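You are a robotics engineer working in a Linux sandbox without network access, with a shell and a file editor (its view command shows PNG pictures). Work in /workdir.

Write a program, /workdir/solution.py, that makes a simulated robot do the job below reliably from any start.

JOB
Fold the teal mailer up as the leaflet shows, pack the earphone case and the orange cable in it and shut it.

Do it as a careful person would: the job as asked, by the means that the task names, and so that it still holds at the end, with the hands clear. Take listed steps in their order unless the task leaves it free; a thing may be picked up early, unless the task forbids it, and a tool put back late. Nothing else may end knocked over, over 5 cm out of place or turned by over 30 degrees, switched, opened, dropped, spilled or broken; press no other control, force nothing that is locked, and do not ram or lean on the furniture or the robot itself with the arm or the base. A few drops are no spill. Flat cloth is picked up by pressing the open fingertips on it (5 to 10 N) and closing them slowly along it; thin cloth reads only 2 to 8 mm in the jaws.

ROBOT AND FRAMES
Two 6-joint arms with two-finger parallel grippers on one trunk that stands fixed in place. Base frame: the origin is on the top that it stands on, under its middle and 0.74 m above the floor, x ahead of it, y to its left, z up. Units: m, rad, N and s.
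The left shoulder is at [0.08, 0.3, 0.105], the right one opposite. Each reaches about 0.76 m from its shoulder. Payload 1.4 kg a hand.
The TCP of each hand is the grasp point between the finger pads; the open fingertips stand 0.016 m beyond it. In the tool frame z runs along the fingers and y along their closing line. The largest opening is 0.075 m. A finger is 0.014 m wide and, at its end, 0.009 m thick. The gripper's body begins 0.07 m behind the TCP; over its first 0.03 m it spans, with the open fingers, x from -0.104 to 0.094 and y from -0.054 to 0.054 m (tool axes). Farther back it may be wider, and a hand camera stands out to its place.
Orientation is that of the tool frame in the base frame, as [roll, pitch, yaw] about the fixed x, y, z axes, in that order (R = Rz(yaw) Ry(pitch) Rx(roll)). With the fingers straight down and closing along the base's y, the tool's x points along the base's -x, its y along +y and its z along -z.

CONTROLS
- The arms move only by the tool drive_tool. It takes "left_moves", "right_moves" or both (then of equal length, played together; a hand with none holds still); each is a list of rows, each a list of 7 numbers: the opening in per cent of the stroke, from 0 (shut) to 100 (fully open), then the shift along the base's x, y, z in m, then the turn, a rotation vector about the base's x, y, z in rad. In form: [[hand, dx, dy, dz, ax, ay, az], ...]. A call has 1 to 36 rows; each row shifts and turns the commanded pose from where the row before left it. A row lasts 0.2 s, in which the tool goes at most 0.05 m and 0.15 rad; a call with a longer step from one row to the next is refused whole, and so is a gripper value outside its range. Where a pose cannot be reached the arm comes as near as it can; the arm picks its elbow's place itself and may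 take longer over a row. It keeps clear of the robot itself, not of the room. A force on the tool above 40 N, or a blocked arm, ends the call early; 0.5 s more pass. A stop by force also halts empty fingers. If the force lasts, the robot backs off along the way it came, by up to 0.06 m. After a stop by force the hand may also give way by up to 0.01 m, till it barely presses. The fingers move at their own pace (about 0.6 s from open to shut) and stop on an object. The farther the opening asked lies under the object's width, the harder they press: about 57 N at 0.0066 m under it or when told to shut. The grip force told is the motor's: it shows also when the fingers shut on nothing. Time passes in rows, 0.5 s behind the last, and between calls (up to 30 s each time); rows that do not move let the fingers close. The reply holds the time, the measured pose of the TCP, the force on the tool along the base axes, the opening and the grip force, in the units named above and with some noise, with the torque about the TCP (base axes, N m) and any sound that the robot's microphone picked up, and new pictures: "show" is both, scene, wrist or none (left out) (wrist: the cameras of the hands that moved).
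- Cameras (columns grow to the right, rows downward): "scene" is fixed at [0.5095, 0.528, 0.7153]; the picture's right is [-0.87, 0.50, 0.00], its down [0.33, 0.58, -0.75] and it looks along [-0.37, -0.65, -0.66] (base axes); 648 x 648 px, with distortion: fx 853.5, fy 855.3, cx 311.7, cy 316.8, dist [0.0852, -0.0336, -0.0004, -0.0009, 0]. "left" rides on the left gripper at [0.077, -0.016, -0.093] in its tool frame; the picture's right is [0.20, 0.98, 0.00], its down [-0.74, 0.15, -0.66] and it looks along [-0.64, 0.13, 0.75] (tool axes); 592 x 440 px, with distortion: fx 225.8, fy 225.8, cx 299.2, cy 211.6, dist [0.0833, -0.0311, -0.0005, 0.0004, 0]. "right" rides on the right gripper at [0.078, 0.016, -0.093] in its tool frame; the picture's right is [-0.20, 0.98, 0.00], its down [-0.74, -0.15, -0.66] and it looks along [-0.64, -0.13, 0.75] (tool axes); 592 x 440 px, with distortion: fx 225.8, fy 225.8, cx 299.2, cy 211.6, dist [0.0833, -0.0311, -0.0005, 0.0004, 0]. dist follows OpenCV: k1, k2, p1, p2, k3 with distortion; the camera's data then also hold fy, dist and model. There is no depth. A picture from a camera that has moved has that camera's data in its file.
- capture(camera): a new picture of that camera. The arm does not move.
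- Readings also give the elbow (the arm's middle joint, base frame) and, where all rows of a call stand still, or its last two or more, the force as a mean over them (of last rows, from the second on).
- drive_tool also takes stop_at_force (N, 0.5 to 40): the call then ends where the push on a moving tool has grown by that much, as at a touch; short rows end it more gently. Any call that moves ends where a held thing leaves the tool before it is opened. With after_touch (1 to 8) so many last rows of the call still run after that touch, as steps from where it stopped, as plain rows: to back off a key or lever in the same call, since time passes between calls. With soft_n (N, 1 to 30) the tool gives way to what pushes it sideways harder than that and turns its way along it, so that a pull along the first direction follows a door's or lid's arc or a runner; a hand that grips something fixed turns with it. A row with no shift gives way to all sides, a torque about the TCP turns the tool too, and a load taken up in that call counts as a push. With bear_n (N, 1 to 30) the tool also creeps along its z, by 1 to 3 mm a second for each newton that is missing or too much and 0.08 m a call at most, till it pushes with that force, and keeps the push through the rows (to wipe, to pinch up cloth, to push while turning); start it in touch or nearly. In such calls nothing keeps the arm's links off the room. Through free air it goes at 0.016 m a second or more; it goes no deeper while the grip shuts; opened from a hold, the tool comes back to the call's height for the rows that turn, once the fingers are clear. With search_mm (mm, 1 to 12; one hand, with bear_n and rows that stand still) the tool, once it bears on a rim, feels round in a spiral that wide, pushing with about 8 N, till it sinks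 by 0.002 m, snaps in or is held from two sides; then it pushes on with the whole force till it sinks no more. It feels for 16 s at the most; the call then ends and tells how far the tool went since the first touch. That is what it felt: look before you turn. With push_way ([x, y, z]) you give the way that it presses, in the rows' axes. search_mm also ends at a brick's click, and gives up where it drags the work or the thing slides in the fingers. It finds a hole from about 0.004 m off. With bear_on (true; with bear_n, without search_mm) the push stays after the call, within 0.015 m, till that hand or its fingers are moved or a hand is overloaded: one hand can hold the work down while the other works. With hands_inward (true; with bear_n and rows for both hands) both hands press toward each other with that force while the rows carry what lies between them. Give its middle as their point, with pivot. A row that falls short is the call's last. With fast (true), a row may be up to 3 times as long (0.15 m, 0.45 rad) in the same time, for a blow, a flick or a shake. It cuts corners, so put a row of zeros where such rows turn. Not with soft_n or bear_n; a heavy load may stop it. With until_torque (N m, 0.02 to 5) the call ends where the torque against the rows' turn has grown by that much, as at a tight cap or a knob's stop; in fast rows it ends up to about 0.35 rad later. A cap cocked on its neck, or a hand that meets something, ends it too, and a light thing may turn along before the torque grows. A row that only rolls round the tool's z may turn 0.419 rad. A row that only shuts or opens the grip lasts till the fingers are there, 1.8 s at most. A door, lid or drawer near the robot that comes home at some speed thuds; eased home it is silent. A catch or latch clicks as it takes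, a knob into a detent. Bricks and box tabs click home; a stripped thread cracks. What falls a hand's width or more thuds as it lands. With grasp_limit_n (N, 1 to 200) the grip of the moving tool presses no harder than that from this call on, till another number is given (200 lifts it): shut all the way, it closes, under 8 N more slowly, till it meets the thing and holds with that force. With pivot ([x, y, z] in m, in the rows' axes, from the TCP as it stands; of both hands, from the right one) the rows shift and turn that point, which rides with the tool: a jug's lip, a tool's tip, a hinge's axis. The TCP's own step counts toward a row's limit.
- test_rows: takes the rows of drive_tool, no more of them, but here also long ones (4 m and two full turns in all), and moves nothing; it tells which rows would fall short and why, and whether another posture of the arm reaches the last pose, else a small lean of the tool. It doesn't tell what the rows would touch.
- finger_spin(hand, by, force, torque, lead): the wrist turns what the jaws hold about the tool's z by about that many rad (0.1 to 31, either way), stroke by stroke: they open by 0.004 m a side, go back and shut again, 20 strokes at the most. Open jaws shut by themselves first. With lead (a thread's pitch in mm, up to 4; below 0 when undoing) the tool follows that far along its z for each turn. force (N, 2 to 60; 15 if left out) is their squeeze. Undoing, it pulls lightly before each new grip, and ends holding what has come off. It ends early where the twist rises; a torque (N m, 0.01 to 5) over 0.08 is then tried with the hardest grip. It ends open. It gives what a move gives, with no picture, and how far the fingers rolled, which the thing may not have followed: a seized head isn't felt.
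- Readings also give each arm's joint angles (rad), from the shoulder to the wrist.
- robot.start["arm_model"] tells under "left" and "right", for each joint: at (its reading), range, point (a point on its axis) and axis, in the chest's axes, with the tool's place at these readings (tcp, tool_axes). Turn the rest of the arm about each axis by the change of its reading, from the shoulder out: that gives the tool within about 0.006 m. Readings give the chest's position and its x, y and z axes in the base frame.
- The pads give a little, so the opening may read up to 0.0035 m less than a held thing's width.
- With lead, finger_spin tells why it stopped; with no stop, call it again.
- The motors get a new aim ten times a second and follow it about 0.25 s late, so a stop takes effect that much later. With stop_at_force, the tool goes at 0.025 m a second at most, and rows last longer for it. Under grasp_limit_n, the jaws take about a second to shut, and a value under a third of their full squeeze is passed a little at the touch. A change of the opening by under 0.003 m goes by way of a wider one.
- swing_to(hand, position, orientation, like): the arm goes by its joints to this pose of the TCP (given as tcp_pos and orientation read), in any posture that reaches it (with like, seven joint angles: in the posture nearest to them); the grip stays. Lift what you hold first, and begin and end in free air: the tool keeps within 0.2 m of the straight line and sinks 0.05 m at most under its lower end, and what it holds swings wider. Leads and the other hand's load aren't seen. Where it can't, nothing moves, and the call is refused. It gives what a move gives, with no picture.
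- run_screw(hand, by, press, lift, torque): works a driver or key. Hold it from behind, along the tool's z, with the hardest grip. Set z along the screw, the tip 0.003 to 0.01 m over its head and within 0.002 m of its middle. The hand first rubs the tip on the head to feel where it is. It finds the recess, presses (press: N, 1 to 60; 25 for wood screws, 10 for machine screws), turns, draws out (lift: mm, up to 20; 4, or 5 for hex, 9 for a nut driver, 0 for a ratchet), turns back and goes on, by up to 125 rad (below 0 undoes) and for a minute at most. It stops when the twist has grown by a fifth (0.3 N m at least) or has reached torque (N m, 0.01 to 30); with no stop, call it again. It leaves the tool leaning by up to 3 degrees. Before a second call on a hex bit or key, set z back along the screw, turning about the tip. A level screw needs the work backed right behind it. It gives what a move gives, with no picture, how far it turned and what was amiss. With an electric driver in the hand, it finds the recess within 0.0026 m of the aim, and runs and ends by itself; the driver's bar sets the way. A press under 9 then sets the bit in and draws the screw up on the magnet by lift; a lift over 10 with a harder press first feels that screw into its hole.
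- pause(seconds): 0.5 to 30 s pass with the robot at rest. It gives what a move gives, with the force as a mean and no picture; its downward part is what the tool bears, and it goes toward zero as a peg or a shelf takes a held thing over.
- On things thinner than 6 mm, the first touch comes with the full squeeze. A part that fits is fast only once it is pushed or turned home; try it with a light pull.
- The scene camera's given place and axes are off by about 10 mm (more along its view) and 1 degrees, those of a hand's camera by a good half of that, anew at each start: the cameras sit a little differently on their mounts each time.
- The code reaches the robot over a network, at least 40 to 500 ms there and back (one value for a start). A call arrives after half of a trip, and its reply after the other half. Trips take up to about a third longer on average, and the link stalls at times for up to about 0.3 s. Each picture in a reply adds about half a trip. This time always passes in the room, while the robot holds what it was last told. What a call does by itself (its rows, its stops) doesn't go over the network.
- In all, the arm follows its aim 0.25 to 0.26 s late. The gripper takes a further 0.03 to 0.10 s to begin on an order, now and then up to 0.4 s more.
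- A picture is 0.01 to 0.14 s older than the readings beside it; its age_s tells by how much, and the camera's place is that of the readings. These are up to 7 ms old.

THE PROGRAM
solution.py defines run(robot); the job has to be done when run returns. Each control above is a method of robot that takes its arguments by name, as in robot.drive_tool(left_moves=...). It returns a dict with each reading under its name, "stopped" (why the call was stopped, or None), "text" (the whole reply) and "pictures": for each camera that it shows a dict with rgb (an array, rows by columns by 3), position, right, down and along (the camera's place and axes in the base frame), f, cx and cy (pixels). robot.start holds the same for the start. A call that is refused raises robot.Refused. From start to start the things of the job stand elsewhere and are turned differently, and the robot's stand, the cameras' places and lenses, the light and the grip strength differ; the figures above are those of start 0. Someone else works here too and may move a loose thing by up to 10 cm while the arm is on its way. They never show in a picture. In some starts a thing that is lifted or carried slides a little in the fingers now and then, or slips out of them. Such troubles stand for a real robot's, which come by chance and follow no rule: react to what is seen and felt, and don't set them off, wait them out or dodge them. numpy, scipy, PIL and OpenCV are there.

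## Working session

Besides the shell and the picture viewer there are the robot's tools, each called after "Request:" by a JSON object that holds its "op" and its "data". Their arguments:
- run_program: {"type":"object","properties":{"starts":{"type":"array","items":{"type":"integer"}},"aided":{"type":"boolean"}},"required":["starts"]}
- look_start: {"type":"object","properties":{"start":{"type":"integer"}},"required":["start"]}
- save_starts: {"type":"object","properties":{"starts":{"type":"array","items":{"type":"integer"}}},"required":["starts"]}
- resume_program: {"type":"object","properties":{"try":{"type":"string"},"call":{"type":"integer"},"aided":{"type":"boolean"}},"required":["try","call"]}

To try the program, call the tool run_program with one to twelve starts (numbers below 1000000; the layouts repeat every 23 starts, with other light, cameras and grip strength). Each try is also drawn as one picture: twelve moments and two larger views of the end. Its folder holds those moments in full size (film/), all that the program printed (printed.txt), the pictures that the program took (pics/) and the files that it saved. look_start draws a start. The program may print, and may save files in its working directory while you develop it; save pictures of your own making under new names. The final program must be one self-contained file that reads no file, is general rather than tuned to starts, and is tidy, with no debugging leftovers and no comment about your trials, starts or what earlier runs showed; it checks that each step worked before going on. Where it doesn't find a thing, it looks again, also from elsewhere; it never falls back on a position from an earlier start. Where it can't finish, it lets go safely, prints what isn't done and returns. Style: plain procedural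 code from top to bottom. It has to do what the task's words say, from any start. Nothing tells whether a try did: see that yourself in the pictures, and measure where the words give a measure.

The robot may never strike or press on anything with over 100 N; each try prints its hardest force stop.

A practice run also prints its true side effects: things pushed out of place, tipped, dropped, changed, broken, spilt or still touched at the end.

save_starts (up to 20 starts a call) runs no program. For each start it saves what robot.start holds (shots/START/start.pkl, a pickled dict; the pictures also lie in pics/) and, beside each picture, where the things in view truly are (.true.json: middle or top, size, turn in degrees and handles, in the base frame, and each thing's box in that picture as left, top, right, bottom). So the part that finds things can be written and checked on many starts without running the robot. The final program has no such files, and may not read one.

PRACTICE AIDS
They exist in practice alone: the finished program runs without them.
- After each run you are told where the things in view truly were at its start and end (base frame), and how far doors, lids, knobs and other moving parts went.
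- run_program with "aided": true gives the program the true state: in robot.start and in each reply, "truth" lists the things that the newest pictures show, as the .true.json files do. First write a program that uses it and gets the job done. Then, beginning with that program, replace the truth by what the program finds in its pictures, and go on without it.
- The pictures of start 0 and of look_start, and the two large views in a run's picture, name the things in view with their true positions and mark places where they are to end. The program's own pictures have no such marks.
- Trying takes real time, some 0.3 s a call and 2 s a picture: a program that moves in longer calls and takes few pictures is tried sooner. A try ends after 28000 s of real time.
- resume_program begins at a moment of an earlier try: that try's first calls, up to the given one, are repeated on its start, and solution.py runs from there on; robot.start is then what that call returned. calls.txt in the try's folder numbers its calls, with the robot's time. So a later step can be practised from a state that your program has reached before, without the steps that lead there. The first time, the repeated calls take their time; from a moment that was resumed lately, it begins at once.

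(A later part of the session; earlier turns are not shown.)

Request:
{"op": "run_program", "data": {"starts": [225,226,227,228,229,230,231,232,233,234,235,247]}}

```text
start 225: the program ran to its end; ended at 854 s after 603 calls; force stops 0; side effects: none; picture: runs/109_start225/film.png
truly, at the start (base frame, m): teal mailer middle [0.192, -0.151, 0.002], turned 69.0 degrees; earphone case middle [0.161, 0.177, 0.01], turned 73.0 degrees; teal mailer inside top [0.188, -0.15, 0.003], turned 69.0 degrees; orange cable middle [0.213, -0.431, 0.009], turned -179.0 degrees; yellow cloth middle [0.181, -0.615, 0.006]; teal mailer left inner wall middle [0.123, -0.333, 0.002], turned to 0.0 degrees (shut 90.0, open 0.0); teal mailer left wall top middle [0.135, -0.301, 0.002], turned to 0.0 degrees (shut 90.0, open 0.0); teal mailer left front ear middle [0.232, -0.29, 0.002], turned to -0.0 degrees (shut 90.0, open 0.0); teal mailer left outer wall middle [0.148, -0.268, 0.002], turned to -0.0 degrees (shut 90.0, open 0.0); blue towel middle [-0.093, -0.617, 0.01]; teal mailer right inner wall middle [0.261, 0.03, 0.002], turned to 0.0 degrees (shut 90.0, open 0.0); teal mailer left back ear middle [0.07, -0.228, 0.002], turned to 0.0 degrees (shut 90.0, open 0.0); teal mailer right wall top middle [0.249, -0.002, 0.002], turned to 0.0 degrees (shut 90.0, open 0.0); teal mailer front wall middle [0.274, -0.183, 0.002], turned to 0.0 degrees (shut 90.0, open 0.0); teal mailer right outer wall middle [0.237, -0.035, 0.002], turned to -0.0 degrees (shut 90.0, open 0.0); teal mailer right front ear middle [0.314, -0.075, 0.002], turned to -0.0 degrees (shut 90.0, open 0.0)
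truly, at the end (base frame, m): teal mailer middle [0.323, 0.017, 0.002], turned 90.0 degrees; teal mailer right wall top middle [0.322, 0.107, 0.065], turned to 85.0 degrees (shut 90.0, open 0.0); teal mailer right outer wall middle [0.322, 0.11, 0.033], turned to 89.5 degrees (shut 90.0, open 0.0); teal mailer left wall top middle [0.323, -0.074, 0.065], turned to 85.3 degrees (shut 90.0, open 0.0); teal mailer right inner wall middle [0.322, 0.103, 0.034], turned to 94.4 degrees (shut 90.0, open 0.0); teal mailer right lid wing middle [0.316, 0.093, 0.039], turned to 103.0 degrees (shut 90.0, open 0.0); teal mailer right front ear middle [0.357, 0.107, 0.034], turned to 89.5 degrees (shut 90.0, open 0.0); teal mailer left outer wall middle [0.323, -0.077, 0.033], turned to 89.5 degrees (shut 90.0, open 0.0); teal mailer left inner wall middle [0.323, -0.07, 0.034], turned to 94.0 degrees (shut 90.0, open 0.0); teal mailer left front ear middle [0.358, -0.073, 0.034], turned to 89.5 degrees (shut 90.0, open 0.0); teal mailer lid middle [0.317, 0.017, 0.062], turned to 96.4 degrees (shut 90.0, open 0.0); teal mailer back wall middle [0.264, 0.016, 0.033], turned to 86.0 degrees (shut 90.0, open 0.0); teal mailer tuck flap middle [0.374, 0.017, 0.032], turned to 82.5 degrees (shut 90.0, open 0.0); teal mailer front wall middle [0.383, 0.017, 0.033], turned to 83.6 degrees (shut 90.0, open 0.0); yellow cloth middle [0.181, -0.615, 0.006]
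truly, parts that move: teal mailer left inner wall turns from 90 (shut) to 0 (open) degrees: 0 at the start, 0 to 110.6 on the way, 94 at the end; teal mailer left wall top turns from 90 (shut) to 0 (open) degrees: 0 at the start, 0 to 90.2 on the way, 85.3 at the end; teal mailer left front ear turns from 90 (shut) to 0 (open) degrees: -0 at the start, -57.1 to 161.4 on the way, 89.5 at the end; teal mailer left outer wall turns from 90 (shut) to 0 (open) degrees: -0 at the start, -0 to 90.9 on the way, 89.5 at the end; teal mailer right inner wall turns from 90 (shut) to 0 (open) degrees: 0 at the start, 0 to 109.5 on the way, 94.4 at the end; teal mailer left back ear turns from 90 (shut) to 0 (open) degrees: 0 at the start, -58.3 to 166.5 on the way, 89.5 at the end; teal mailer right wall top turns from 90 (shut) to 0 (open) degrees: 0 at the start, 0 to 97.6 on the way, 85 at the end; teal mailer front wall turns from 90 (shut) to 0 (open) degrees: 0 at the start, -1.2 to 156.2 on the way, 83.6 at the end

start 226: the program ran to its end; ended at 884 s after 534 calls; force stops 0; side effects: none; picture: runs/109_start226/film.png
truly, at the start (base frame, m): teal mailer middle [0.257, -0.153, 0.002], turned 69.0 degrees; earphone case middle [0.131, 0.174, 0.01], turned 73.0 degrees; teal mailer inside top [0.253, -0.152, 0.003], turned 69.0 degrees; orange cable middle [0.136, -0.447, 0.009], turned -179.0 degrees; teal mailer left front ear middle [0.298, -0.292, 0.002], turned to -0.0 degrees (shut 90.0, open 0.0); teal mailer front wall middle [0.339, -0.184, 0.002], turned to 0.0 degrees (shut 90.0, open 0.0); teal mailer left outer wall middle [0.213, -0.27, 0.002], turned to -0.0 degrees (shut 90.0, open 0.0); teal mailer left wall top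 middle [0.201, -0.303, 0.002], turned to 0.0 degrees (shut 90.0, open 0.0); teal mailer left inner wall middle [0.189, -0.335, 0.002], turned to 0.0 degrees (shut 90.0, open 0.0); teal mailer right front ear middle [0.379, -0.076, 0.002], turned to -0.0 degrees (shut 90.0, open 0.0); teal mailer right inner wall middle [0.325, 0.028, 0.002], turned to 0.0 degrees (shut 90.0, open 0.0); teal mailer left back ear middle [0.135, -0.23, 0.002], turned to 0.0 degrees (shut 90.0, open 0.0); teal mailer right outer wall middle [0.301, -0.036, 0.002], turned to -0.0 degrees (shut 90.0, open 0.0); teal mailer back wall middle [0.174, -0.122, 0.002], turned to -0.0 degrees (shut 90.0, open 0.0); teal mailer right wall top middle [0.313, -0.004, 0.002], turned to 0.0 degrees (shut 90.0, open 0.0); teal mailer right back ear middle [0.216, -0.015, 0.002], turned to 0.0 degrees (shut 90.0, open 0.0)
truly, at the end (base frame, m): teal mailer middle [0.309, 0.016, 0.002], turned 91.0 degrees; teal mailer right wall top middle [0.308, 0.106, 0.065], turned to 84.8 degrees (shut 90.0, open 0.0); teal mailer left wall top middle [0.311, -0.074, 0.065], turned to 85.9 degrees (shut 90.0, open 0.0); teal mailer right outer wall middle [0.308, 0.109, 0.033], turned to 89.5 degrees (shut 90.0, open 0.0); teal mailer right inner wall middle [0.308, 0.102, 0.034], turned to 94.6 degrees (shut 90.0, open 0.0); teal mailer left outer wall middle [0.311, -0.078, 0.033], turned to 89.5 degrees (shut 90.0, open 0.0); teal mailer right lid wing middle [0.304, 0.093, 0.04], turned to 103.2 degrees (shut 90.0, open 0.0); teal mailer right front ear middle [0.343, 0.106, 0.034], turned to 89.5 degrees (shut 90.0, open 0.0); teal mailer left inner wall middle [0.311, -0.07, 0.034], turned to 93.4 degrees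 (shut 90.0, open 0.0); teal mailer left front ear middle [0.346, -0.074, 0.034], turned to 89.6 degrees (shut 90.0, open 0.0); teal mailer lid middle [0.306, 0.016, 0.062], turned to 94.2 degrees (shut 90.0, open 0.0); teal mailer back wall middle [0.252, 0.015, 0.033], turned to 88.2 degrees (shut 90.0, open 0.0); teal mailer tuck flap middle [0.362, 0.017, 0.032], turned to 84.9 degrees (shut 90.0, open 0.0); teal mailer front wall middle [0.369, 0.017, 0.033], turned to 83.6 degrees (shut 90.0, open 0.0); yellow cloth middle [0.181, -0.615, 0.006]
truly, parts that move: teal mailer left front ear turns from 90 (shut) to 0 (open) degrees: -0 at the start, -58.5 to 163.3 on the way, 89.6 at the end; teal mailer front wall turns from 90 (shut) to 0 (open) degrees: 0 at the start, -1.1 to 156.7 on the way, 83.6 at the end; teal mailer left outer wall turns from 90 (shut) to 0 (open) degrees: -0 at the start, -0 to 90.6 on the way, 89.5 at the end; teal mailer left wall top turns from 90 (shut) to 0 (open) degrees: 0 at the start, 0 to 91 on the way, 85.9 at the end; teal mailer left inner wall turns from 90 (shut) to 0 (open) degrees: 0 at the start, 0 to 111 on the way, 93.4 at the end; teal mailer right front ear turns from 90 (shut) to 0 (open) degrees: -0 at the start, -64.4 to 158.6 on the way, 89.5 at the end; teal mailer right inner wall turns from 90 (shut) to 0 (open) degrees: 0 at the start, 0 to 110.4 on the way, 94.6 at the end; teal mailer left back ear turns from 90 (shut) to 0 (open) degrees: 0 at the start, -61.4 to 168.7 on the way, 89.5 at the end

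start 227: the program ran to its end; ended at 993 s after 531 calls; force stops 0; side effects: none; picture: runs/109_start227/film.png
truly, at the start (base frame, m): teal mailer middle [0.191, -0.044, 0.002], turned 64.0 degrees; earphone case middle [0.157, 0.198, 0.01], turned 109.0 degrees; teal mailer inside top [0.187, -0.043, 0.003], turned 64.0 degrees; orange cable middle [0.184, -0.409, 0.009], turned 170.0 degrees; yellow cloth middle [0.181, -0.615, 0.006]; teal mailer right inner wall middle [0.275, 0.131, 0.002], turned to 0.0 degrees (shut 90.0, open 0.0); teal mailer right wall top middle [0.26, 0.1, 0.002], turned to 0.0 degrees (shut 90.0, open 0.0); teal mailer right outer wall middle [0.245, 0.068, 0.002], turned to -0.0 degrees (shut 90.0, open 0.0); teal mailer right front ear middle [0.319, 0.022, 0.002], turned to -0.0 degrees (shut 90.0, open 0.0); blue towel middle [-0.093, -0.617, 0.01]; teal mailer right back ear middle [0.163, 0.097, 0.002], turned to 0.0 degrees (shut 90.0, open 0.0); teal mailer left inner wall middle [0.107, -0.219, 0.002], turned to 0.0 degrees (shut 90.0, open 0.0); teal mailer left front ear middle [0.219, -0.186, 0.002], turned to -0.0 degrees (shut 90.0, open 0.0); teal mailer left wall top middle [0.122, -0.188, 0.002], turned to 0.0 degrees (shut 90.0, open 0.0); teal mailer right lid wing middle [0.079, 0.126, 0.002], turned to 0.0 degrees (shut 90.0, open 0.0); teal mailer left outer wall middle [0.137, -0.157, 0.002], turned to -0.0 degrees (shut 90.0, open 0.0)
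truly, at the end (base frame, m): teal mailer middle [0.295, 0.009, 0.002], turned 90.0 degrees; teal mailer right wall top middle [0.295, 0.099, 0.065], turned to 87.0 degrees (shut 90.0, open 0.0); teal mailer right outer wall middle [0.295, 0.103, 0.033], turned to 89.5 degrees (shut 90.0, open 0.0); teal mailer left wall top middle [0.294, -0.081, 0.065], turned to 84.9 degrees (shut 90.0, open 0.0); teal mailer right inner wall middle [0.295, 0.095, 0.034], turned to 92.4 degrees (shut 90.0, open 0.0); teal mailer right lid wing middle [0.288, 0.086, 0.039], turned to 103.1 degrees (shut 90.0, open 0.0); teal mailer right front ear middle [0.33, 0.099, 0.034], turned to 89.5 degrees (shut 90.0, open 0.0); teal mailer left outer wall middle [0.294, -0.085, 0.033], turned to 89.5 degrees (shut 90.0, open 0.0); teal mailer left inner wall middle [0.294, -0.077, 0.034], turned to 94.4 degrees (shut 90.0, open 0.0); teal mailer left front ear middle [0.329, -0.081, 0.034], turned to 89.5 degrees (shut 90.0, open 0.0); teal mailer lid middle [0.288, 0.009, 0.062], turned to 97.0 degrees (shut 90.0, open 0.0); teal mailer back wall middle [0.236, 0.01, 0.033], turned to 85.4 degrees (shut 90.0, open 0.0); teal mailer tuck flap middle [0.345, 0.009, 0.032], turned to 81.8 degrees (shut 90.0, open 0.0); teal mailer front wall middle [0.354, 0.008, 0.033], turned to 83.7 degrees (shut 90.0, open 0.0); yellow cloth middle [0.181, -0.615, 0.006]
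truly, parts that move: teal mailer right inner wall turns from 90 (shut) to 0 (open) degrees: 0 at the start, 0 to 110.3 on the way, 92.4 at the end; teal mailer right wall top turns from 90 (shut) to 0 (open) degrees: 0 at the start, 0 to 98.4 on the way, 87 at the end; teal mailer right outer wall turns from 90 (shut) to 0 (open) degrees: -0 at the start, -0.1 to 90.9 on the way, 89.5 at the end; teal mailer right front ear turns from 90 (shut) to 0 (open) degrees: -0 at the start, -41.1 to 159.6 on the way, 89.5 at the end; teal mailer right back ear turns from 90 (shut) to 0 (open) degrees: 0 at the start, -69.9 to 172 on the way, 89.5 at the end; teal mailer left inner wall turns from 90 (shut) to 0 (open) degrees: 0 at the start, 0 to 112 on the way, 94.4 at the end; teal mailer left front ear turns from 90 (shut) to 0 (open) degrees: -0 at the start, -34.8 to 165.2 on the way, 89.5 at the end; teal mailer left wall top turns from 90 (shut) to 0 (open) degrees: 0 at the start, 0 to 91.1 on the way, 84.9 at the end

start 228: the program ran to its end; ended at 820 s after 504 calls; force stops 0; side effects: none; picture: runs/109_start228/film.png
truly, at the start (base frame, m): teal mailer middle [0.245, -0.119, 0.002], turned 109.0 degrees; earphone case middle [0.174, 0.173, 0.01], turned 111.0 degrees; teal mailer inside top [0.242, -0.121, 0.003], turned 109.0 degrees; orange cable middle [0.136, -0.423, 0.009], turned 153.0 degrees; yellow cloth middle [0.181, -0.615, 0.006]; blue towel middle [-0.093, -0.617, 0.01]; teal mailer left lid wing middle [0.116, -0.277, 0.002], turned to 0.0 degrees (shut 90.0, open 0.0); teal mailer right front ear middle [0.289, 0.018, 0.002], turned to -0.0 degrees (shut 90.0, open 0.0); teal mailer right inner wall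 middle [0.181, 0.064, 0.002], turned to 0.0 degrees (shut 90.0, open 0.0); teal mailer right wall top middle [0.192, 0.031, 0.002], turned to 0.0 degrees (shut 90.0, open 0.0); teal mailer left back ear middle [0.202, -0.257, 0.002], turned to 0.0 degrees (shut 90.0, open 0.0); teal mailer right outer wall middle [0.204, -0.001, 0.002], turned to -0.0 degrees (shut 90.0, open 0.0); teal mailer left inner wall middle [0.31, -0.302, 0.002], turned to 0.0 degrees (shut 90.0, open 0.0); teal mailer tuck flap middle [0.003, -0.205, 0.002], turned to -0.0 degrees (shut 90.0, open 0.0); teal mailer left wall top middle [0.299, -0.27, 0.002], turned to 0.0 degrees (shut 90.0, open 0.0); teal mailer lid middle [0.081, -0.177, 0.002], turned to -0.0 degrees (shut 90.0, open 0.0)
truly, at the end (base frame, m): teal mailer middle [0.32, -0.001, 0.002], turned 91.0 degrees; teal mailer right wall top middle [0.319, 0.09, 0.065], turned to 87.9 degrees (shut 90.0, open 0.0); teal mailer left wall top middle [0.321, -0.091, 0.065], turned to 86.0 degrees (shut 90.0, open 0.0); teal mailer right outer wall middle [0.319, 0.093, 0.033], turned to 89.5 degrees (shut 90.0, open 0.0); teal mailer left back ear middle [0.288, -0.091, 0.033], turned to 89.5 degrees (shut 90.0, open 0.0); teal mailer left outer wall middle [0.321, -0.094, 0.033], turned to 89.5 degrees (shut 90.0, open 0.0); teal mailer right inner wall middle [0.319, 0.086, 0.034], turned to 91.5 degrees (shut 90.0, open 0.0); teal mailer right lid wing middle [0.313, 0.076, 0.039], turned to 103.1 degrees (shut 90.0, open 0.0); teal mailer left inner wall middle [0.321, -0.087, 0.034], turned to 93.4 degrees (shut 90.0, open 0.0); teal mailer right front ear middle [0.354, 0.09, 0.034], turned to 89.5 degrees (shut 90.0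, open 0.0); teal mailer left lid wing middle [0.315, -0.077, 0.04], turned to 103.2 degrees (shut 90.0, open 0.0); teal mailer left front ear middle [0.356, -0.09, 0.034], turned to 89.5 degrees (shut 90.0, open 0.0); teal mailer lid middle [0.315, -0.001, 0.062], turned to 96.1 degrees (shut 90.0, open 0.0); teal mailer back wall middle [0.262, -0.001, 0.033], turned to 86.2 degrees (shut 90.0, open 0.0); teal mailer tuck flap middle [0.371, 0.0, 0.032], turned to 82.7 degrees (shut 90.0, open 0.0); teal mailer front wall middle [0.38, 0.0, 0.033], turned to 83.7 degrees (shut 90.0, open 0.0)
truly, parts that move: teal mailer left lid wing turns from 90 (shut) to 0 (open) degrees: 0 at the start, -3.8 to 172 on the way, 103.2 at the end; teal mailer right front ear turns from 90 (shut) to 0 (open) degrees: -0 at the start, -47.6 to 163.8 on the way, 89.5 at the end; teal mailer right inner wall turns from 90 (shut) to 0 (open) degrees: 0 at the start, 0 to 110.2 on the way, 91.5 at the end; teal mailer right wall top turns from 90 (shut) to 0 (open) degrees: 0 at the start, 0 to 98.6 on the way, 87.9 at the end; teal mailer left back ear turns from 90 (shut) to 0 (open) degrees: 0 at the start, -69.5 to 171.5 on the way, 89.5 at the end; teal mailer right outer wall turns from 90 (shut) to 0 (open) degrees: -0 at the start, -0.1 to 90.7 on the way, 89.5 at the end; teal mailer left inner wall turns from 90 (shut) to 0 (open) degrees: 0 at the start, 0 to 111.3 on the way, 93.4 at the end; teal mailer tuck flap turns from 90 (shut) to 0 (open) degrees: -0 at the start, -1.3 to 115.2 on the way, 82.7 at the end

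start 229: the program ran to its end; ended at 787 s after 545 calls; force stops 0; side effects: none; picture: runs/109_start229/film.png
truly, at the start (base frame, m): teal mailer middle [0.205, -0.06, 0.002], turned 91.0 degrees; teal mailer inside top [0.201, -0.06, 0.003], turned 91.0 degrees; orange cable middle [0.161, -0.43, 0.009], turned 148.0 degrees; yellow cloth middle [0.181, -0.615, 0.006]; blue towel middle [-0.093, -0.617, 0.01]; teal mailer right inner wall middle [0.201, 0.134, 0.002], turned to 0.0 degrees (shut 90.0, open 0.0); teal mailer right front ear middle [0.289, 0.057, 0.002], turned to -0.0 degrees (shut 90.0, open 0.0); teal mailer right wall top middle [0.201, 0.1, 0.002], turned to 0.0 degrees (shut 90.0, open 0.0); teal mailer right outer wall middle [0.202, 0.065, 0.002], turned to -0.0 degrees (shut 90.0, open 0.0); teal mailer front wall middle [0.292, -0.058, 0.002], turned to 0.0 degrees (shut 90.0, open 0.0); teal mailer right back ear middle [0.116, 0.053, 0.002], turned to 0.0 degrees (shut 90.0, open 0.0); teal mailer left inner wall middle [0.209, -0.254, 0.002], turned to 0.0 degrees (shut 90.0, open 0.0)
truly, at the end (base frame, m): teal mailer middle [0.31, 0.012, 0.002], turned 91.0 degrees; teal mailer right wall top middle [0.309, 0.103, 0.065], turned to 87.9 degrees (shut 90.0, open 0.0); teal mailer right outer wall middle [0.309, 0.106, 0.033], turned to 89.5 degrees (shut 90.0, open 0.0); teal mailer right inner wall middle [0.309, 0.099, 0.034], turned to 91.4 degrees (shut 90.0, open 0.0); teal mailer right lid wing middle [0.305, 0.089, 0.04], turned to 103.0 degrees (shut 90.0, open 0.0); teal mailer right front ear middle [0.344, 0.103, 0.034], turned to 89.6 degrees (shut 90.0, open 0.0); teal mailer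 left wall top middle [0.312, -0.078, 0.065], turned to 86.0 degrees (shut 90.0, open 0.0); teal mailer left outer wall middle [0.312, -0.081, 0.033], turned to 89.5 degrees (shut 90.0, open 0.0); teal mailer left inner wall middle [0.312, -0.074, 0.034], turned to 93.3 degrees (shut 90.0, open 0.0); teal mailer left front ear middle [0.347, -0.077, 0.034], turned to 89.5 degrees (shut 90.0, open 0.0); teal mailer lid middle [0.306, 0.012, 0.062], turned to 94.4 degrees (shut 90.0, open 0.0); teal mailer back wall middle [0.253, 0.012, 0.033], turned to 88.0 degrees (shut 90.0, open 0.0); teal mailer tuck flap middle [0.362, 0.013, 0.032], turned to 84.7 degrees (shut 90.0, open 0.0); teal mailer front wall middle [0.37, 0.013, 0.033], turned to 83.8 degrees (shut 90.0, open 0.0); yellow cloth middle [0.181, -0.615, 0.006]
truly, parts that move: teal mailer right inner wall turns from 90 (shut) to 0 (open) degrees: 0 at the start, 0 to 111.1 on the way, 91.4 at the end; teal mailer right front ear turns from 90 (shut) to 0 (open) degrees: -0 at the start, -38.3 to 163.5 on the way, 89.6 at the end; teal mailer right wall top turns from 90 (shut) to 0 (open) degrees: 0 at the start, 0 to 99 on the way, 87.9 at the end; teal mailer right outer wall turns from 90 (shut) to 0 (open) degrees: -0 at the start, -0.1 to 90.8 on the way, 89.5 at the end; teal mailer front wall turns from 90 (shut) to 0 (open) degrees: 0 at the start, -1.5 to 149.4 on the way, 83.8 at the end; teal mailer right back ear turns from 90 (shut) to 0 (open) degrees: 0 at the start, -71.8 to 172 on the way, 89.5 at the end; teal mailer left inner wall turns from 90 (shut) to 0 (open) degrees: 0 at the start, 0 to 110.9 on the way, 93.3 at the end; teal mailer left wall top turns from 90 (shut) to 0 (open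) degrees: 0 at the start, 0 to 93.3 on the way, 86 at the end

start 230: the program ran to its end; ended at 846 s after 548 calls; force stops 0; side effects: none; picture: runs/109_start230/film.png
truly, at the start (base frame, m): teal mailer middle [0.174, -0.049, 0.002], turned 110.0 degrees; earphone case middle [0.202, 0.185, 0.01], turned 103.0 degrees; teal mailer inside top [0.17, -0.05, 0.003], turned 110.0 degrees; orange cable middle [0.159, -0.437, 0.009], turned -174.0 degrees; teal mailer left inner wall middle [0.241, -0.231, 0.002], turned to 0.0 degrees (shut 90.0, open 0.0); teal mailer left wall top middle [0.229, -0.199, 0.002], turned to 0.0 degrees (shut 90.0, open 0.0); teal mailer left front ear middle [0.295, -0.127, 0.002], turned to -0.0 degrees (shut 90.0, open 0.0); teal mailer left outer wall middle [0.217, -0.166, 0.002], turned to -0.0 degrees (shut 90.0, open 0.0); teal mailer left back ear middle [0.132, -0.187, 0.002], turned to 0.0 degrees (shut 90.0, open 0.0); teal mailer front wall middle [0.256, -0.019, 0.002], turned to 0.0 degrees (shut 90.0, open 0.0); teal mailer right inner wall middle [0.107, 0.133, 0.002], turned to 0.0 degrees (shut 90.0, open 0.0); teal mailer left lid wing middle [0.046, -0.208, 0.002], turned to 0.0 degrees (shut 90.0, open 0.0); teal mailer back wall middle [0.091, -0.079, 0.002], turned to -0.0 degrees (shut 90.0, open 0.0); yellow cloth middle [0.181, -0.615, 0.006]; teal mailer lid middle [0.01, -0.109, 0.002], turned to -0.0 degrees (shut 90.0, open 0.0)
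truly, at the end (base frame, m): teal mailer right wall top middle [0.307, 0.1, 0.065], turned to 86.8 degrees (shut 90.0, open 0.0); teal mailer left wall top middle [0.306, -0.08, 0.065], turned to 86.6 degrees (shut 90.0, open 0.0); teal mailer right outer wall middle [0.307, 0.104, 0.033], turned to 89.5 degrees (shut 90.0, open 0.0); teal mailer right inner wall middle [0.307, 0.096, 0.034], turned to 92.6 degrees (shut 90.0, open 0.0); teal mailer right lid wing middle [0.3, 0.087, 0.039], turned to 103.1 degrees (shut 90.0, open 0.0); teal mailer right front ear middle [0.342, 0.1, 0.034], turned to 89.5 degrees (shut 90.0, open 0.0); teal mailer left outer wall middle [0.306, -0.084, 0.033], turned to 89.5 degrees (shut 90.0, open 0.0); teal mailer left inner wall middle [0.306, -0.076, 0.034], turned to 92.8 degrees (shut 90.0, open 0.0); teal mailer left front ear middle [0.341, -0.08, 0.034], turned to 89.5 degrees (shut 90.0, open 0.0); teal mailer lid middle [0.3, 0.01, 0.062], turned to 96.4 degrees (shut 90.0, open 0.0); teal mailer back wall middle [0.248, 0.01, 0.033], turned to 86.0 degrees (shut 90.0, open 0.0); teal mailer tuck flap middle [0.358, 0.01, 0.032], turned to 82.4 degrees (shut 90.0, open 0.0); teal mailer front wall middle [0.366, 0.01, 0.033], turned to 83.7 degrees (shut 90.0, open 0.0); yellow cloth middle [0.181, -0.615, 0.006]
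truly, parts that move: teal mailer left inner wall turns from 90 (shut) to 0 (open) degrees: 0 at the start, 0 to 111.1 on the way, 92.8 at the end; teal mailer left wall top turns from 90 (shut) to 0 (open) degrees: 0 at the start, 0 to 92.6 on the way, 86.6 at the end; teal mailer left front ear turns from 90 (shut) to 0 (open) degrees: -0 at the start, -35.5 to 162 on the way, 89.5 at the end; teal mailer left outer wall turns from 90 (shut) to 0 (open) degrees: -0 at the start, -0 to 91.1 on the way, 89.5 at the end; teal mailer left back ear turns from 90 (shut) to 0 (open) degrees: 0 at the start, -64.8 to 170.8 on the way, 89.5 at the end; teal mailer front wall turns from 90 (shut) to 0 (open) degrees: 0 at the start, -1.7 to 150.2 on the way, 83.7 at the end; teal mailer right inner wall turns from 90 (shut) to 0 (open) degrees: 0 at the start, 0 to 109.6 on the way, 92.6 at the end; teal mailer left lid wing turns from 90 (shut) to 0 (open) degrees: 0 at the start, -4.1 to 172 on the way, 102.9 at the end

start 231: the program ran to its end; ended at 800 s after 479 calls; force stops 0; side effects: none; picture: runs/109_start231/film.png
truly, at the start (base frame, m): teal mailer middle [0.215, 0.088, 0.002], turned 58.0 degrees; earphone case middle [0.202, 0.36, 0.01], turned 111.0 degrees; teal mailer inside top [0.212, 0.09, 0.003], turned 58.0 degrees; orange cable middle [0.177, -0.243, 0.009], turned 172.0 degrees; yellow cloth middle [0.181, -0.465, 0.006]; teal mailer left front ear middle [0.227, -0.055, 0.002], turned to -0.0 degrees (shut 90.0, open 0.0); teal mailer right lid wing middle [0.124, 0.271, 0.002], turned to 0.0 degrees (shut 90.0, open 0.0); teal mailer front wall middle [0.289, 0.041, 0.002], turned to 0.0 degrees (shut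 90.0, open 0.0); teal mailer right inner wall middle [0.319, 0.252, 0.002], turned to 0.0 degrees (shut 90.0, open 0.0); teal mailer left inner wall middle [0.112, -0.076, 0.002], turned to 0.0 degrees (shut 90.0, open 0.0); teal mailer left wall top middle [0.13, -0.047, 0.002], turned to 0.0 degrees (shut 90.0, open 0.0); teal mailer right back ear middle [0.203, 0.232, 0.002], turned to 0.0 degrees (shut 90.0, open 0.0); teal mailer left outer wall middle [0.149, -0.018, 0.002], turned to -0.0 degrees (shut 90.0, open 0.0); teal mailer right wall top middle [0.301, 0.223, 0.002], turned to 0.0 degrees (shut 90.0, open 0.0); teal mailer right outer wall middle [0.282, 0.194, 0.002], turned to -0.0 degrees (shut 90.0, open 0.0)
truly, at the end (base frame, m): teal mailer middle [0.304, 0.012, 0.002], turned 91.0 degrees; teal mailer right wall top middle [0.303, 0.102, 0.065], turned to 88.1 degrees (shut 90.0, open 0.0); teal mailer right outer wall middle [0.303, 0.105, 0.033], turned to 89.5 degrees (shut 90.0, open 0.0); teal mailer right inner wall middle [0.303, 0.098, 0.034], turned to 91.2 degrees (shut 90.0, open 0.0); teal mailer left wall top middle [0.305, -0.079, 0.065], turned to 86.4 degrees (shut 90.0, open 0.0); teal mailer right front ear middle [0.338, 0.102, 0.034], turned to 89.6 degrees (shut 90.0, open 0.0); teal mailer left outer wall middle [0.305, -0.082, 0.033], turned to 89.5 degrees (shut 90.0, open 0.0); yellow cloth middle [0.181, -0.465, 0.006]; teal mailer left inner wall middle [0.305, -0.075, 0.034], turned to 93.0 degrees (shut 90.0, open 0.0); teal mailer left lid wing middle [0.3, -0.065, 0.04], turned to 103.2 degrees (shut 90.0, open 0.0); teal mailer left front ear middle [0.34, -0.078, 0.034], turned to 89.5 degrees (shut 90.0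, open 0.0); teal mailer lid middle [0.3, 0.012, 0.062], turned to 94.8 degrees (shut 90.0, open 0.0); teal mailer back wall middle [0.246, 0.011, 0.033], turned to 87.5 degrees (shut 90.0, open 0.0); teal mailer tuck flap middle [0.356, 0.012, 0.032], turned to 84.2 degrees (shut 90.0, open 0.0); teal mailer front wall middle [0.364, 0.012, 0.033], turned to 83.8 degrees (shut 90.0, open 0.0); blue towel middle [-0.093, -0.467, 0.01]
truly, parts that move: teal mailer left front ear turns from 90 (shut) to 0 (open) degrees: -0 at the start, -39.3 to 163.9 on the way, 89.5 at the end; teal mailer right lid wing turns from 90 (shut) to 0 (open) degrees: 0 at the start, -0.2 to 172 on the way, 103 at the end; teal mailer front wall turns from 90 (shut) to 0 (open) degrees: 0 at the start, -1.4 to 150.8 on the way, 83.8 at the end; teal mailer right inner wall turns from 90 (shut) to 0 (open) degrees: 0 at the start, 0 to 109.3 on the way, 91.2 at the end; teal mailer left inner wall turns from 90 (shut) to 0 (open) degrees: 0 at the start, 0 to 110.3 on the way, 93 at the end; teal mailer left wall top turns from 90 (shut) to 0 (open) degrees: 0 at the start, 0 to 96.5 on the way, 86.4 at the end; teal mailer right back ear turns from 90 (shut) to 0 (open) degrees: 0 at the start, -68.7 to 172 on the way, 89.5 at the end; teal mailer left outer wall turns from 90 (shut) to 0 (open) degrees: -0 at the start, -0 to 91 on the way, 89.5 at the end

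start 232: the program ran to its end; ended at 793 s after 495 calls; force stops 0; side effects: none; picture: runs/109_start232/film.png
truly, at the start (base frame, m): teal mailer middle [0.172, -0.02, 0.002], turned 127.0 degrees; earphone case middle [0.153, 0.23, 0.01], turned 104.0 degrees; orange cable middle [0.181, -0.431, 0.009], turned -164.0 degrees; yellow cloth middle [0.181, -0.615, 0.006]; teal mailer right front ear middle [0.173, 0.124, 0.002], turned to -0.0 degrees (shut 90.0, open 0.0); teal mailer front wall middle [0.242, 0.032, 0.002], turned to 0.0 degrees (shut 90.0, open 0.0); blue towel middle [-0.093, -0.617, 0.01]; teal mailer left lid wing middle [0.094, -0.209, 0.002], turned to 0.0 degrees (shut 90.0, open 0.0); teal mailer left inner wall middle [0.287, -0.176, 0.002], turned to 0.0 degrees (shut 90.0, open 0.0); teal mailer left back ear middle [0.171, -0.164, 0.002], turned to 0.0 degrees (shut 90.0, open 0.0); teal mailer left front ear middle [0.31, -0.061, 0.002], turned to -0.0 degrees (shut 90.0, open 0.0); teal mailer right outer wall middle [0.097, 0.08, 0.002], turned to -0.0 degrees (shut 90.0, open 0.0); teal mailer right wall top middle [0.077, 0.108, 0.002], turned to 0.0 degrees (shut 90.0, open 0.0); teal mailer left wall top middle [0.267, -0.149, 0.002], turned to 0.0 degrees (shut 90.0, open 0.0); teal mailer right inner wall middle [0.056, 0.136, 0.002], turned to 0.0 degrees (shut 90.0, open 0.0); teal mailer left outer wall middle [0.246, -0.121, 0.002], turned to -0.0 degrees (shut 90.0, open 0.0)
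truly, at the end (base frame, m): teal mailer right wall top middle [0.312, 0.108, 0.065], turned to 86.2 degrees (shut 90.0, open 0.0); teal mailer right outer wall middle [0.312, 0.111, 0.033], turned to 89.5 degrees (shut 90.0, open 0.0); teal mailer right inner wall middle [0.312, 0.104, 0.034], turned to 93.1 degrees (shut 90.0, open 0.0); teal mailer right lid wing middle [0.308, 0.094, 0.04], turned to 103.0 degrees (shut 90.0, open 0.0); teal mailer right front ear middle [0.347, 0.108, 0.034], turned to 89.7 degrees (shut 90.0, open 0.0); teal mailer left wall top middle [0.313, -0.073, 0.065], turned to 84.3 degrees (shut 90.0, open 0.0); teal mailer left outer wall middle [0.313, -0.076, 0.033], turned to 89.6 degrees (shut 90.0, open 0.0); teal mailer left inner wall middle [0.313, -0.069, 0.034], turned to 95.0 degrees (shut 90.0, open 0.0); teal mailer left front ear middle [0.348, -0.072, 0.034], turned to 89.6 degrees (shut 90.0, open 0.0); teal mailer lid middle [0.309, 0.018, 0.062], turned to 94.4 degrees (shut 90.0, open 0.0); teal mailer back wall middle [0.255, 0.017, 0.033], turned to 88.0 degrees (shut 90.0, open 0.0); teal mailer tuck flap middle [0.365, 0.018, 0.032], turned to 84.6 degrees (shut 90.0, open 0.0); teal mailer front wall middle [0.373, 0.018, 0.033], turned to 83.5 degrees (shut 90.0, open 0.0); yellow cloth middle [0.181, -0.615, 0.006]
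truly, parts that move: teal mailer right front ear turns from 90 (shut) to 0 (open) degrees: -0 at the start, -41.2 to 162 on the way, 89.7 at the end; teal mailer front wall turns from 90 (shut) to 0 (open) degrees: 0 at the start, -1.3 to 150.1 on the way, 83.5 at the end; teal mailer left lid wing turns from 90 (shut) to 0 (open) degrees: 0 at the start, -2.3 to 172 on the way, 103.2 at the end; teal mailer left inner wall turns from 90 (shut) to 0 (open) degrees: 0 at the start, 0 to 111 on the way, 95 at the end; teal mailer left back ear turns from 90 (shut) to 0 (open) degrees: 0 at the start, -71.1 to 166.2 on the way, 89.5 at the end; teal mailer left front ear turns from 90 (shut) to 0 (open) degrees: -0 at the start, -35.3 to 165.8 on the way, 89.6 at the end; teal mailer right outer wall turns from 90 (shut) to 0 (open) degrees: -0 at the start, -0.1 to 90.8 on the way, 89.5 at the end; teal mailer right wall top turns from 90 (shut) to 0 (open) degrees: 0 at the start, 0 to 98.9 on the way, 86.2 at the end

start 233: the program ran to its end; ended at 725 s after 480 calls; force stops 0; side effects: none; picture: runs/109_start233/film.png
truly, at the start (base frame, m): teal mailer middle [0.227, -0.077, 0.002], turned 86.0 degrees; earphone case middle [0.152, 0.198, 0.01], turned 94.0 degrees; teal mailer inside top [0.223, -0.077, 0.003], turned 86.0 degrees; orange cable middle [0.21, -0.423, 0.009], turned -168.0 degrees; yellow cloth middle [0.181, -0.615, 0.006]; teal mailer right inner wall middle [0.241, 0.116, 0.002], turned to 0.0 degrees (shut 90.0, open 0.0); teal mailer left inner wall middle [0.213, -0.271, 0.002], turned to 0.0 degrees (shut 90.0, open 0.0); teal mailer right wall top middle [0.239, 0.082, 0.002], turned to 0.0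 degrees (shut 90.0, open 0.0); teal mailer right front ear middle [0.322, 0.031, 0.002], turned to -0.0 degrees (shut 90.0, open 0.0); teal mailer left wall top middle [0.215, -0.237, 0.002], turned to 0.0 degrees (shut 90.0, open 0.0); teal mailer right outer wall middle [0.236, 0.047, 0.002], turned to -0.0 degrees (shut 90.0, open 0.0); teal mailer left outer wall middle [0.218, -0.202, 0.002], turned to -0.0 degrees (shut 90.0, open 0.0); teal mailer left back ear middle [0.132, -0.186, 0.002], turned to 0.0 degrees (shut 90.0, open 0.0); teal mailer left front ear middle [0.305, -0.198, 0.002], turned to -0.0 degrees (shut 90.0, open 0.0); teal mailer right back ear middle [0.149, 0.044, 0.002], turned to 0.0 degrees (shut 90.0, open 0.0); teal mailer left lid wing middle [0.045, -0.169, 0.002], turned to 0.0 degrees (shut 90.0, open 0.0)
truly, at the end (base frame, m): teal mailer right wall top middle [0.309, 0.101, 0.065], turned to 85.5 degrees (shut 90.0, open 0.0); teal mailer right outer wall middle [0.309, 0.104, 0.033], turned to 89.5 degrees (shut 90.0, open 0.0); teal mailer right inner wall middle [0.309, 0.097, 0.034], turned to 93.8 degrees (shut 90.0, open 0.0); teal mailer left wall top middle [0.32, -0.08, 0.065], turned to 83.8 degrees (shut 90.0, open 0.0); teal mailer right front ear middle [0.344, 0.103, 0.034], turned to 89.6 degrees (shut 90.0, open 0.0); teal mailer left outer wall middle [0.321, -0.083, 0.033], turned to 89.6 degrees (shut 90.0, open 0.0); teal mailer left inner wall middle [0.32, -0.076, 0.034], turned to 95.5 degrees (shut 90.0, open 0.0); teal mailer left lid wing middle [0.314, -0.066, 0.04], turned to 103.2 degrees (shut 90.0, open 0.0); teal mailer left front ear middle [0.355, -0.077, 0.034], turned to 89.6 degrees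 (shut 90.0, open 0.0); teal mailer lid middle [0.31, 0.01, 0.062], turned to 95.7 degrees (shut 90.0, open 0.0); teal mailer back wall middle [0.257, 0.007, 0.033], turned to 86.7 degrees (shut 90.0, open 0.0); teal mailer tuck flap middle [0.366, 0.014, 0.032], turned to 83.3 degrees (shut 90.0, open 0.0); teal mailer front wall middle [0.375, 0.014, 0.033], turned to 83.5 degrees (shut 90.0, open 0.0); yellow cloth middle [0.181, -0.615, 0.006]
truly, parts that move: teal mailer right inner wall turns from 90 (shut) to 0 (open) degrees: 0 at the start, 0 to 110.8 on the way, 93.8 at the end; teal mailer left inner wall turns from 90 (shut) to 0 (open) degrees: 0 at the start, 0 to 111.3 on the way, 95.5 at the end; teal mailer right wall top turns from 90 (shut) to 0 (open) degrees: 0 at the start, -0.1 to 93 on the way, 85.5 at the end; teal mailer right front ear turns from 90 (shut) to 0 (open) degrees: -0 at the start, -43.1 to 162.3 on the way, 89.6 at the end; teal mailer left wall top turns from 90 (shut) to 0 (open) degrees: 0 at the start, 0 to 90.9 on the way, 83.8 at the end; teal mailer right outer wall turns from 90 (shut) to 0 (open) degrees: -0 at the start, -0.1 to 90.8 on the way, 89.5 at the end; teal mailer left outer wall turns from 90 (shut) to 0 (open) degrees: -0 at the start, -0 to 91.2 on the way, 89.6 at the end; teal mailer left back ear turns from 90 (shut) to 0 (open) degrees: 0 at the start, -69.8 to 171.5 on the way, 89.5 at the end

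start 234: the program ran to its end; ended at 967 s after 555 calls; force stops 1, the hardest at 40 N; side effects: none; picture: runs/109_start234/film.png
truly, at the start (base frame, m): teal mailer middle [0.212, -0.09, 0.002], turned 70.0 degrees; earphone case middle [0.141, 0.194, 0.01], turned 129.0 degrees; teal mailer inside top [0.209, -0.089, 0.003], turned 70.0 degrees; orange cable middle [0.242, -0.416, 0.009], turned -162.0 degrees; yellow cloth middle [0.181, -0.615, 0.006]; teal mailer right inner wall middle [0.279, 0.092, 0.002], turned to 0.0 degrees (shut 90.0, open 0.0); teal mailer right wall top middle [0.267, 0.06, 0.002], turned to 0.0 degrees (shut 90.0, open 0.0); teal mailer right outer wall middle [0.255, 0.027, 0.002], turned to -0.0 degrees (shut 90.0, open 0.0); teal mailer right front ear middle [0.333, -0.012, 0.002], turned to -0.0 degrees (shut 90.0, open 0.0); teal mailer right back ear middle [0.171, 0.047, 0.002], turned to 0.0 degrees (shut 90.0, open 0.0); teal mailer left inner wall middle [0.145, -0.273, 0.002], turned to 0.0 degrees (shut 90.0, open 0.0); teal mailer right lid wing middle [0.085, 0.069, 0.002], turned to 0.0 degrees (shut 90.0, open 0.0); teal mailer left wall top middle [0.157, -0.24, 0.002], turned to 0.0 degrees (shut 90.0, open 0.0); teal mailer left front ear middle [0.254, -0.228, 0.002], turned to -0.0 degrees (shut 90.0, open 0.0); teal mailer left outer wall middle [0.169, -0.208, 0.002], turned to -0.0 degrees (shut 90.0, open 0.0); teal mailer front wall middle [0.295, -0.121, 0.002], turned to 0.0 degrees (shut 90.0, open 0.0)
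truly, at the end (base frame, m): teal mailer middle [0.269, 0.008, 0.002], turned 91.0 degrees; earphone case middle [0.287, 0.034, 0.013], turned 89.0 degrees; teal mailer inside top [0.265, 0.008, 0.003], turned 91.0 degrees; orange cable middle [0.247, -0.005, 0.012], turned -87.0 degrees; teal mailer right wall top middle [0.268, 0.098, 0.065], turned to 88.3 degrees (shut 90.0, open 0.0); teal mailer left wall top middle [0.269, -0.082, 0.065], turned to 80.0 degrees (shut 90.0, open 0.0); teal mailer right lid wing middle [0.267, 0.085, 0.079], turned to 103.1 degrees (shut 90.0, open 0.0); teal mailer left lid wing middle [0.269, -0.068, 0.079], turned to 103.2 degrees (shut 90.0, open 0.0); teal mailer right outer wall middle [0.268, 0.102, 0.033], turned to 89.5 degrees (shut 90.0, open 0.0); teal mailer left outer wall middle [0.269, -0.085, 0.033], turned to 89.6 degrees (shut 90.0, open 0.0); teal mailer right inner wall middle [0.268, 0.095, 0.034], turned to 91.1 degrees (shut 90.0, open 0.0); teal mailer left inner wall middle [0.269, -0.078, 0.035], turned to 99.3 degrees (shut 90.0, open 0.0); teal mailer left front ear middle [0.303, -0.082, 0.033], turned to 89.5 degrees (shut 90.0, open 0.0); teal mailer lid middle [0.255, 0.008, 0.097], turned to 55.9 degrees (shut 90.0, open 0.0); teal mailer tuck flap middle [0.327, 0.009, 0.127], turned to 40.2 degrees (shut 90.0, open 0.0); teal mailer back wall middle [0.211, 0.008, 0.033], turned to 88.2 degrees (shut 90.0, open 0.0)
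truly, parts that move: teal mailer right inner wall turns from 90 (shut) to 0 (open) degrees: 0 at the start, 0 to 110.1 on the way, 91.1 at the end; teal mailer right wall top turns from 90 (shut) to 0 (open) degrees: 0 at the start, 0 to 98.6 on the way, 88.3 at the end; teal mailer right outer wall turns from 90 (shut) to 0 (open) degrees: -0 at the start, -0.1 to 90.9 on the way, 89.5 at the end; teal mailer right front ear turns from 90 (shut) to 0 (open) degrees: -0 at the start, -65.6 to 152.7 on the way, 89.5 at the end; teal mailer right back ear turns from 90 (shut) to 0 (open) degrees: 0 at the start, -53.8 to 172 on the way, 89.5 at the end; teal mailer left inner wall turns from 90 (shut) to 0 (open) degrees: 0 at the start, 0 to 110.4 on the way, 99.3 at the end; teal mailer right lid wing turns from 90 (shut) to 0 (open) degrees: 0 at the start, -0.1 to 172 on the way, 103.1 at the end; teal mailer left wall top turns from 90 (shut) to 0 (open) degrees: 0 at the start, 0 to 92.7 on the way, 80 at the end

start 235: the program ran to its end; ended at 740 s after 500 calls; force stops 0; side effects: none; picture: runs/109_start235/film.png
truly, at the start (base frame, m): teal mailer middle [0.24, -0.095, 0.002], turned 106.0 degrees; earphone case middle [0.168, 0.185, 0.01], turned 120.0 degrees; teal mailer inside top [0.236, -0.096, 0.003], turned 106.0 degrees; orange cable middle [0.144, -0.433, 0.009], turned 154.0 degrees; yellow cloth middle [0.181, -0.615, 0.006]; blue towel middle [-0.093, -0.617, 0.01]; teal mailer right front ear middle [0.292, 0.04, 0.002], turned to -0.0 degrees (shut 90.0, open 0.0); teal mailer right inner wall middle [0.187, 0.092, 0.002], turned to 0.0 degrees (shut 90.0, open 0.0); teal mailer right wall top middle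 [0.196, 0.059, 0.002], turned to 0.0 degrees (shut 90.0, open 0.0); teal mailer right outer wall middle [0.206, 0.025, 0.002], turned to -0.0 degrees (shut 90.0, open 0.0); teal mailer front wall middle [0.324, -0.071, 0.002], turned to 0.0 degrees (shut 90.0, open 0.0); teal mailer left lid wing middle [0.101, -0.244, 0.002], turned to 0.0 degrees (shut 90.0, open 0.0); teal mailer right back ear middle [0.125, -0.008, 0.002], turned to 0.0 degrees (shut 90.0, open 0.0); teal mailer left inner wall middle [0.294, -0.281, 0.002], turned to 0.0 degrees (shut 90.0, open 0.0); teal mailer left back ear middle [0.188, -0.229, 0.002], turned to 0.0 degrees (shut 90.0, open 0.0)
truly, at the end (base frame, m): teal mailer middle [0.318, 0.006, 0.002], turned 91.0 degrees; teal mailer right wall top middle [0.317, 0.097, 0.065], turned to 86.0 degrees (shut 90.0, open 0.0); teal mailer left wall top middle [0.319, -0.084, 0.065], turned to 81.6 degrees (shut 90.0, open 0.0); teal mailer right outer wall middle [0.317, 0.1, 0.033], turned to 89.5 degrees (shut 90.0, open 0.0); teal mailer right inner wall middle [0.317, 0.093, 0.034], turned to 93.3 degrees (shut 90.0, open 0.0); teal mailer left outer wall middle [0.319, -0.087, 0.033], turned to 89.6 degrees (shut 90.0, open 0.0); teal mailer right lid wing middle [0.312, 0.083, 0.039], turned to 103.0 degrees (shut 90.0, open 0.0); teal mailer right front ear middle [0.352, 0.097, 0.034], turned to 89.7 degrees (shut 90.0, open 0.0); teal mailer left inner wall middle [0.318, -0.08, 0.035], turned to 97.7 degrees (shut 90.0, open 0.0); teal mailer left front ear middle [0.354, -0.083, 0.034], turned to 89.5 degrees (shut 90.0, open 0.0); teal mailer lid middle [0.313, 0.006, 0.062], turned to 95.0 degrees (shut 90.0, open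 0.0); teal mailer back wall middle [0.26, 0.006, 0.033], turned to 87.3 degrees (shut 90.0, open 0.0); teal mailer tuck flap middle [0.37, 0.007, 0.032], turned to 84.0 degrees (shut 90.0, open 0.0); teal mailer front wall middle [0.378, 0.007, 0.033], turned to 83.5 degrees (shut 90.0, open 0.0); yellow cloth middle [0.181, -0.615, 0.006]
truly, parts that move: teal mailer right front ear turns from 90 (shut) to 0 (open) degrees: -0 at the start, -63.3 to 157.7 on the way, 89.7 at the end; teal mailer right inner wall turns from 90 (shut) to 0 (open) degrees: 0 at the start, 0 to 111.1 on the way, 93.3 at the end; teal mailer right wall top turns from 90 (shut) to 0 (open) degrees: 0 at the start, 0 to 98.8 on the way, 86 at the end; teal mailer right outer wall turns from 90 (shut) to 0 (open) degrees: -0 at the start, -0.1 to 90.7 on the way, 89.5 at the end; teal mailer front wall turns from 90 (shut) to 0 (open) degrees: 0 at the start, -1.3 to 156.4 on the way, 83.5 at the end; teal mailer left lid wing turns from 90 (shut) to 0 (open) degrees: 0 at the start, -2.3 to 172 on the way, 103.2 at the end; teal mailer right back ear turns from 90 (shut) to 0 (open) degrees: 0 at the start, -55.7 to 172 on the way, 89.5 at the end; teal mailer left inner wall turns from 90 (shut) to 0 (open) degrees: 0 at the start, 0 to 111.3 on the way, 97.7 at the end

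start 247: the program ran to its end; ended at 913 s after 597 calls; force stops 0; side effects: none; picture: runs/109_start247/film.png
truly, at the start (base frame, m): teal mailer middle [0.151, -0.102, 0.002], turned 113.0 degrees; earphone case middle [0.151, 0.207, 0.01], turned 90.0 degrees; teal mailer inside top [0.147, -0.103, 0.003], turned 113.0 degrees; orange cable middle [0.187, -0.385, 0.009], turned 162.0 degrees; yellow cloth middle [0.131, -0.615, 0.006]; blue towel middle [-0.143, -0.617, 0.01]; teal mailer right front ear middle [0.185, 0.038, 0.002], turned to -0.0 degrees (shut 90.0, open 0.0); teal mailer left inner wall middle [0.228, -0.28, 0.002], turned to 0.0 degrees (shut 90.0, open 0.0); teal mailer left wall top middle [0.214, -0.249, 0.002], turned to 0.0 degrees (shut 90.0, open 0.0); teal mailer right inner wall middle [0.074, 0.076, 0.002], turned to 0.0 degrees (shut 90.0, open 0.0); teal mailer right wall top middle [0.087, 0.045, 0.002], turned to 0.0 degrees (shut 90.0, open 0.0); teal mailer left lid wing middle [0.032, -0.268, 0.002], turned to 0.0 degrees (shut 90.0, open 0.0); teal mailer left back ear middle [0.117, -0.242, 0.002], turned to 0.0 degrees (shut 90.0, open 0.0); teal mailer front wall middle [0.231, -0.067, 0.002], turned to 0.0 degrees (shut 90.0, open 0.0); teal mailer right outer wall middle [0.101, 0.013, 0.002], turned to -0.0 degrees (shut 90.0, open 0.0); teal mailer left outer wall middle [0.2, -0.217, 0.002], turned to -0.0 degrees (shut 90.0, open 0.0)
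truly, at the end (base frame, m): teal mailer middle [0.286, 0.01, 0.002], turned 95.0 degrees; teal mailer right wall top middle [0.278, 0.1, 0.065], turned to 85.7 degrees (shut 90.0, open 0.0); teal mailer right outer wall middle [0.277, 0.103, 0.033], turned to 89.6 degrees (shut 90.0, open 0.0); teal mailer left wall top middle [0.294, -0.08, 0.065], turned to 86.3 degrees (shut 90.0, open 0.0); teal mailer right inner wall middle [0.278, 0.096, 0.034], turned to 93.6 degrees (shut 90.0, open 0.0); teal mailer right lid wing middle [0.276, 0.086, 0.04], turned to 103.0 degrees (shut 90.0, open 0.0); teal mailer left outer wall middle [0.294, -0.083, 0.033], turned to 89.6 degrees (shut 90.0, open 0.0); teal mailer left inner wall middle [0.294, -0.076, 0.034], turned to 93.0 degrees (shut 90.0, open 0.0); teal mailer lid middle [0.284, 0.01, 0.062], turned to 92.7 degrees (shut 90.0, open 0.0); teal mailer back wall middle [0.229, 0.005, 0.033], turned to 89.7 degrees (shut 90.0, open 0.0); teal mailer tuck flap middle [0.339, 0.015, 0.032], turned to 86.7 degrees (shut 90.0, open 0.0); teal mailer front wall middle [0.342, 0.015, 0.033], turned to 90.3 degrees (shut 90.0, open 0.0); yellow cloth middle [0.131, -0.615, 0.006]
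truly, parts that move: teal mailer right front ear turns from 90 (shut) to 0 (open) degrees: -0 at the start, -59.1 to 161.2 on the way, 89.5 at the end; teal mailer left inner wall turns from 90 (shut) to 0 (open) degrees: 0 at the start, 0 to 111.6 on the way, 93 at the end; teal mailer left wall top turns from 90 (shut) to 0 (open) degrees: 0 at the start, 0 to 93.3 on the way, 86.3 at the end; teal mailer right inner wall turns from 90 (shut) to 0 (open) degrees: 0 at the start, 0 to 111.8 on the way, 93.6 at the end; teal mailer right wall top turns from 90 (shut) to 0 (open) degrees: 0 at the start, 0 to 98.7 on the way, 85.7 at the end; teal mailer left lid wing turns from 90 (shut) to 0 (open) degrees: 0 at the start, -4.5 to 172 on the way, 103.2 at the end; teal mailer left back ear turns from 90 (shut) to 0 (open) degrees: 0 at the start, -42.5 to 164.7 on the way, 89.6 at the end; teal mailer front wall turns from 90 (shut) to 0 (open) degrees: 0 at the start, -1 to 155.1 on the way, 90.3 at the end
```

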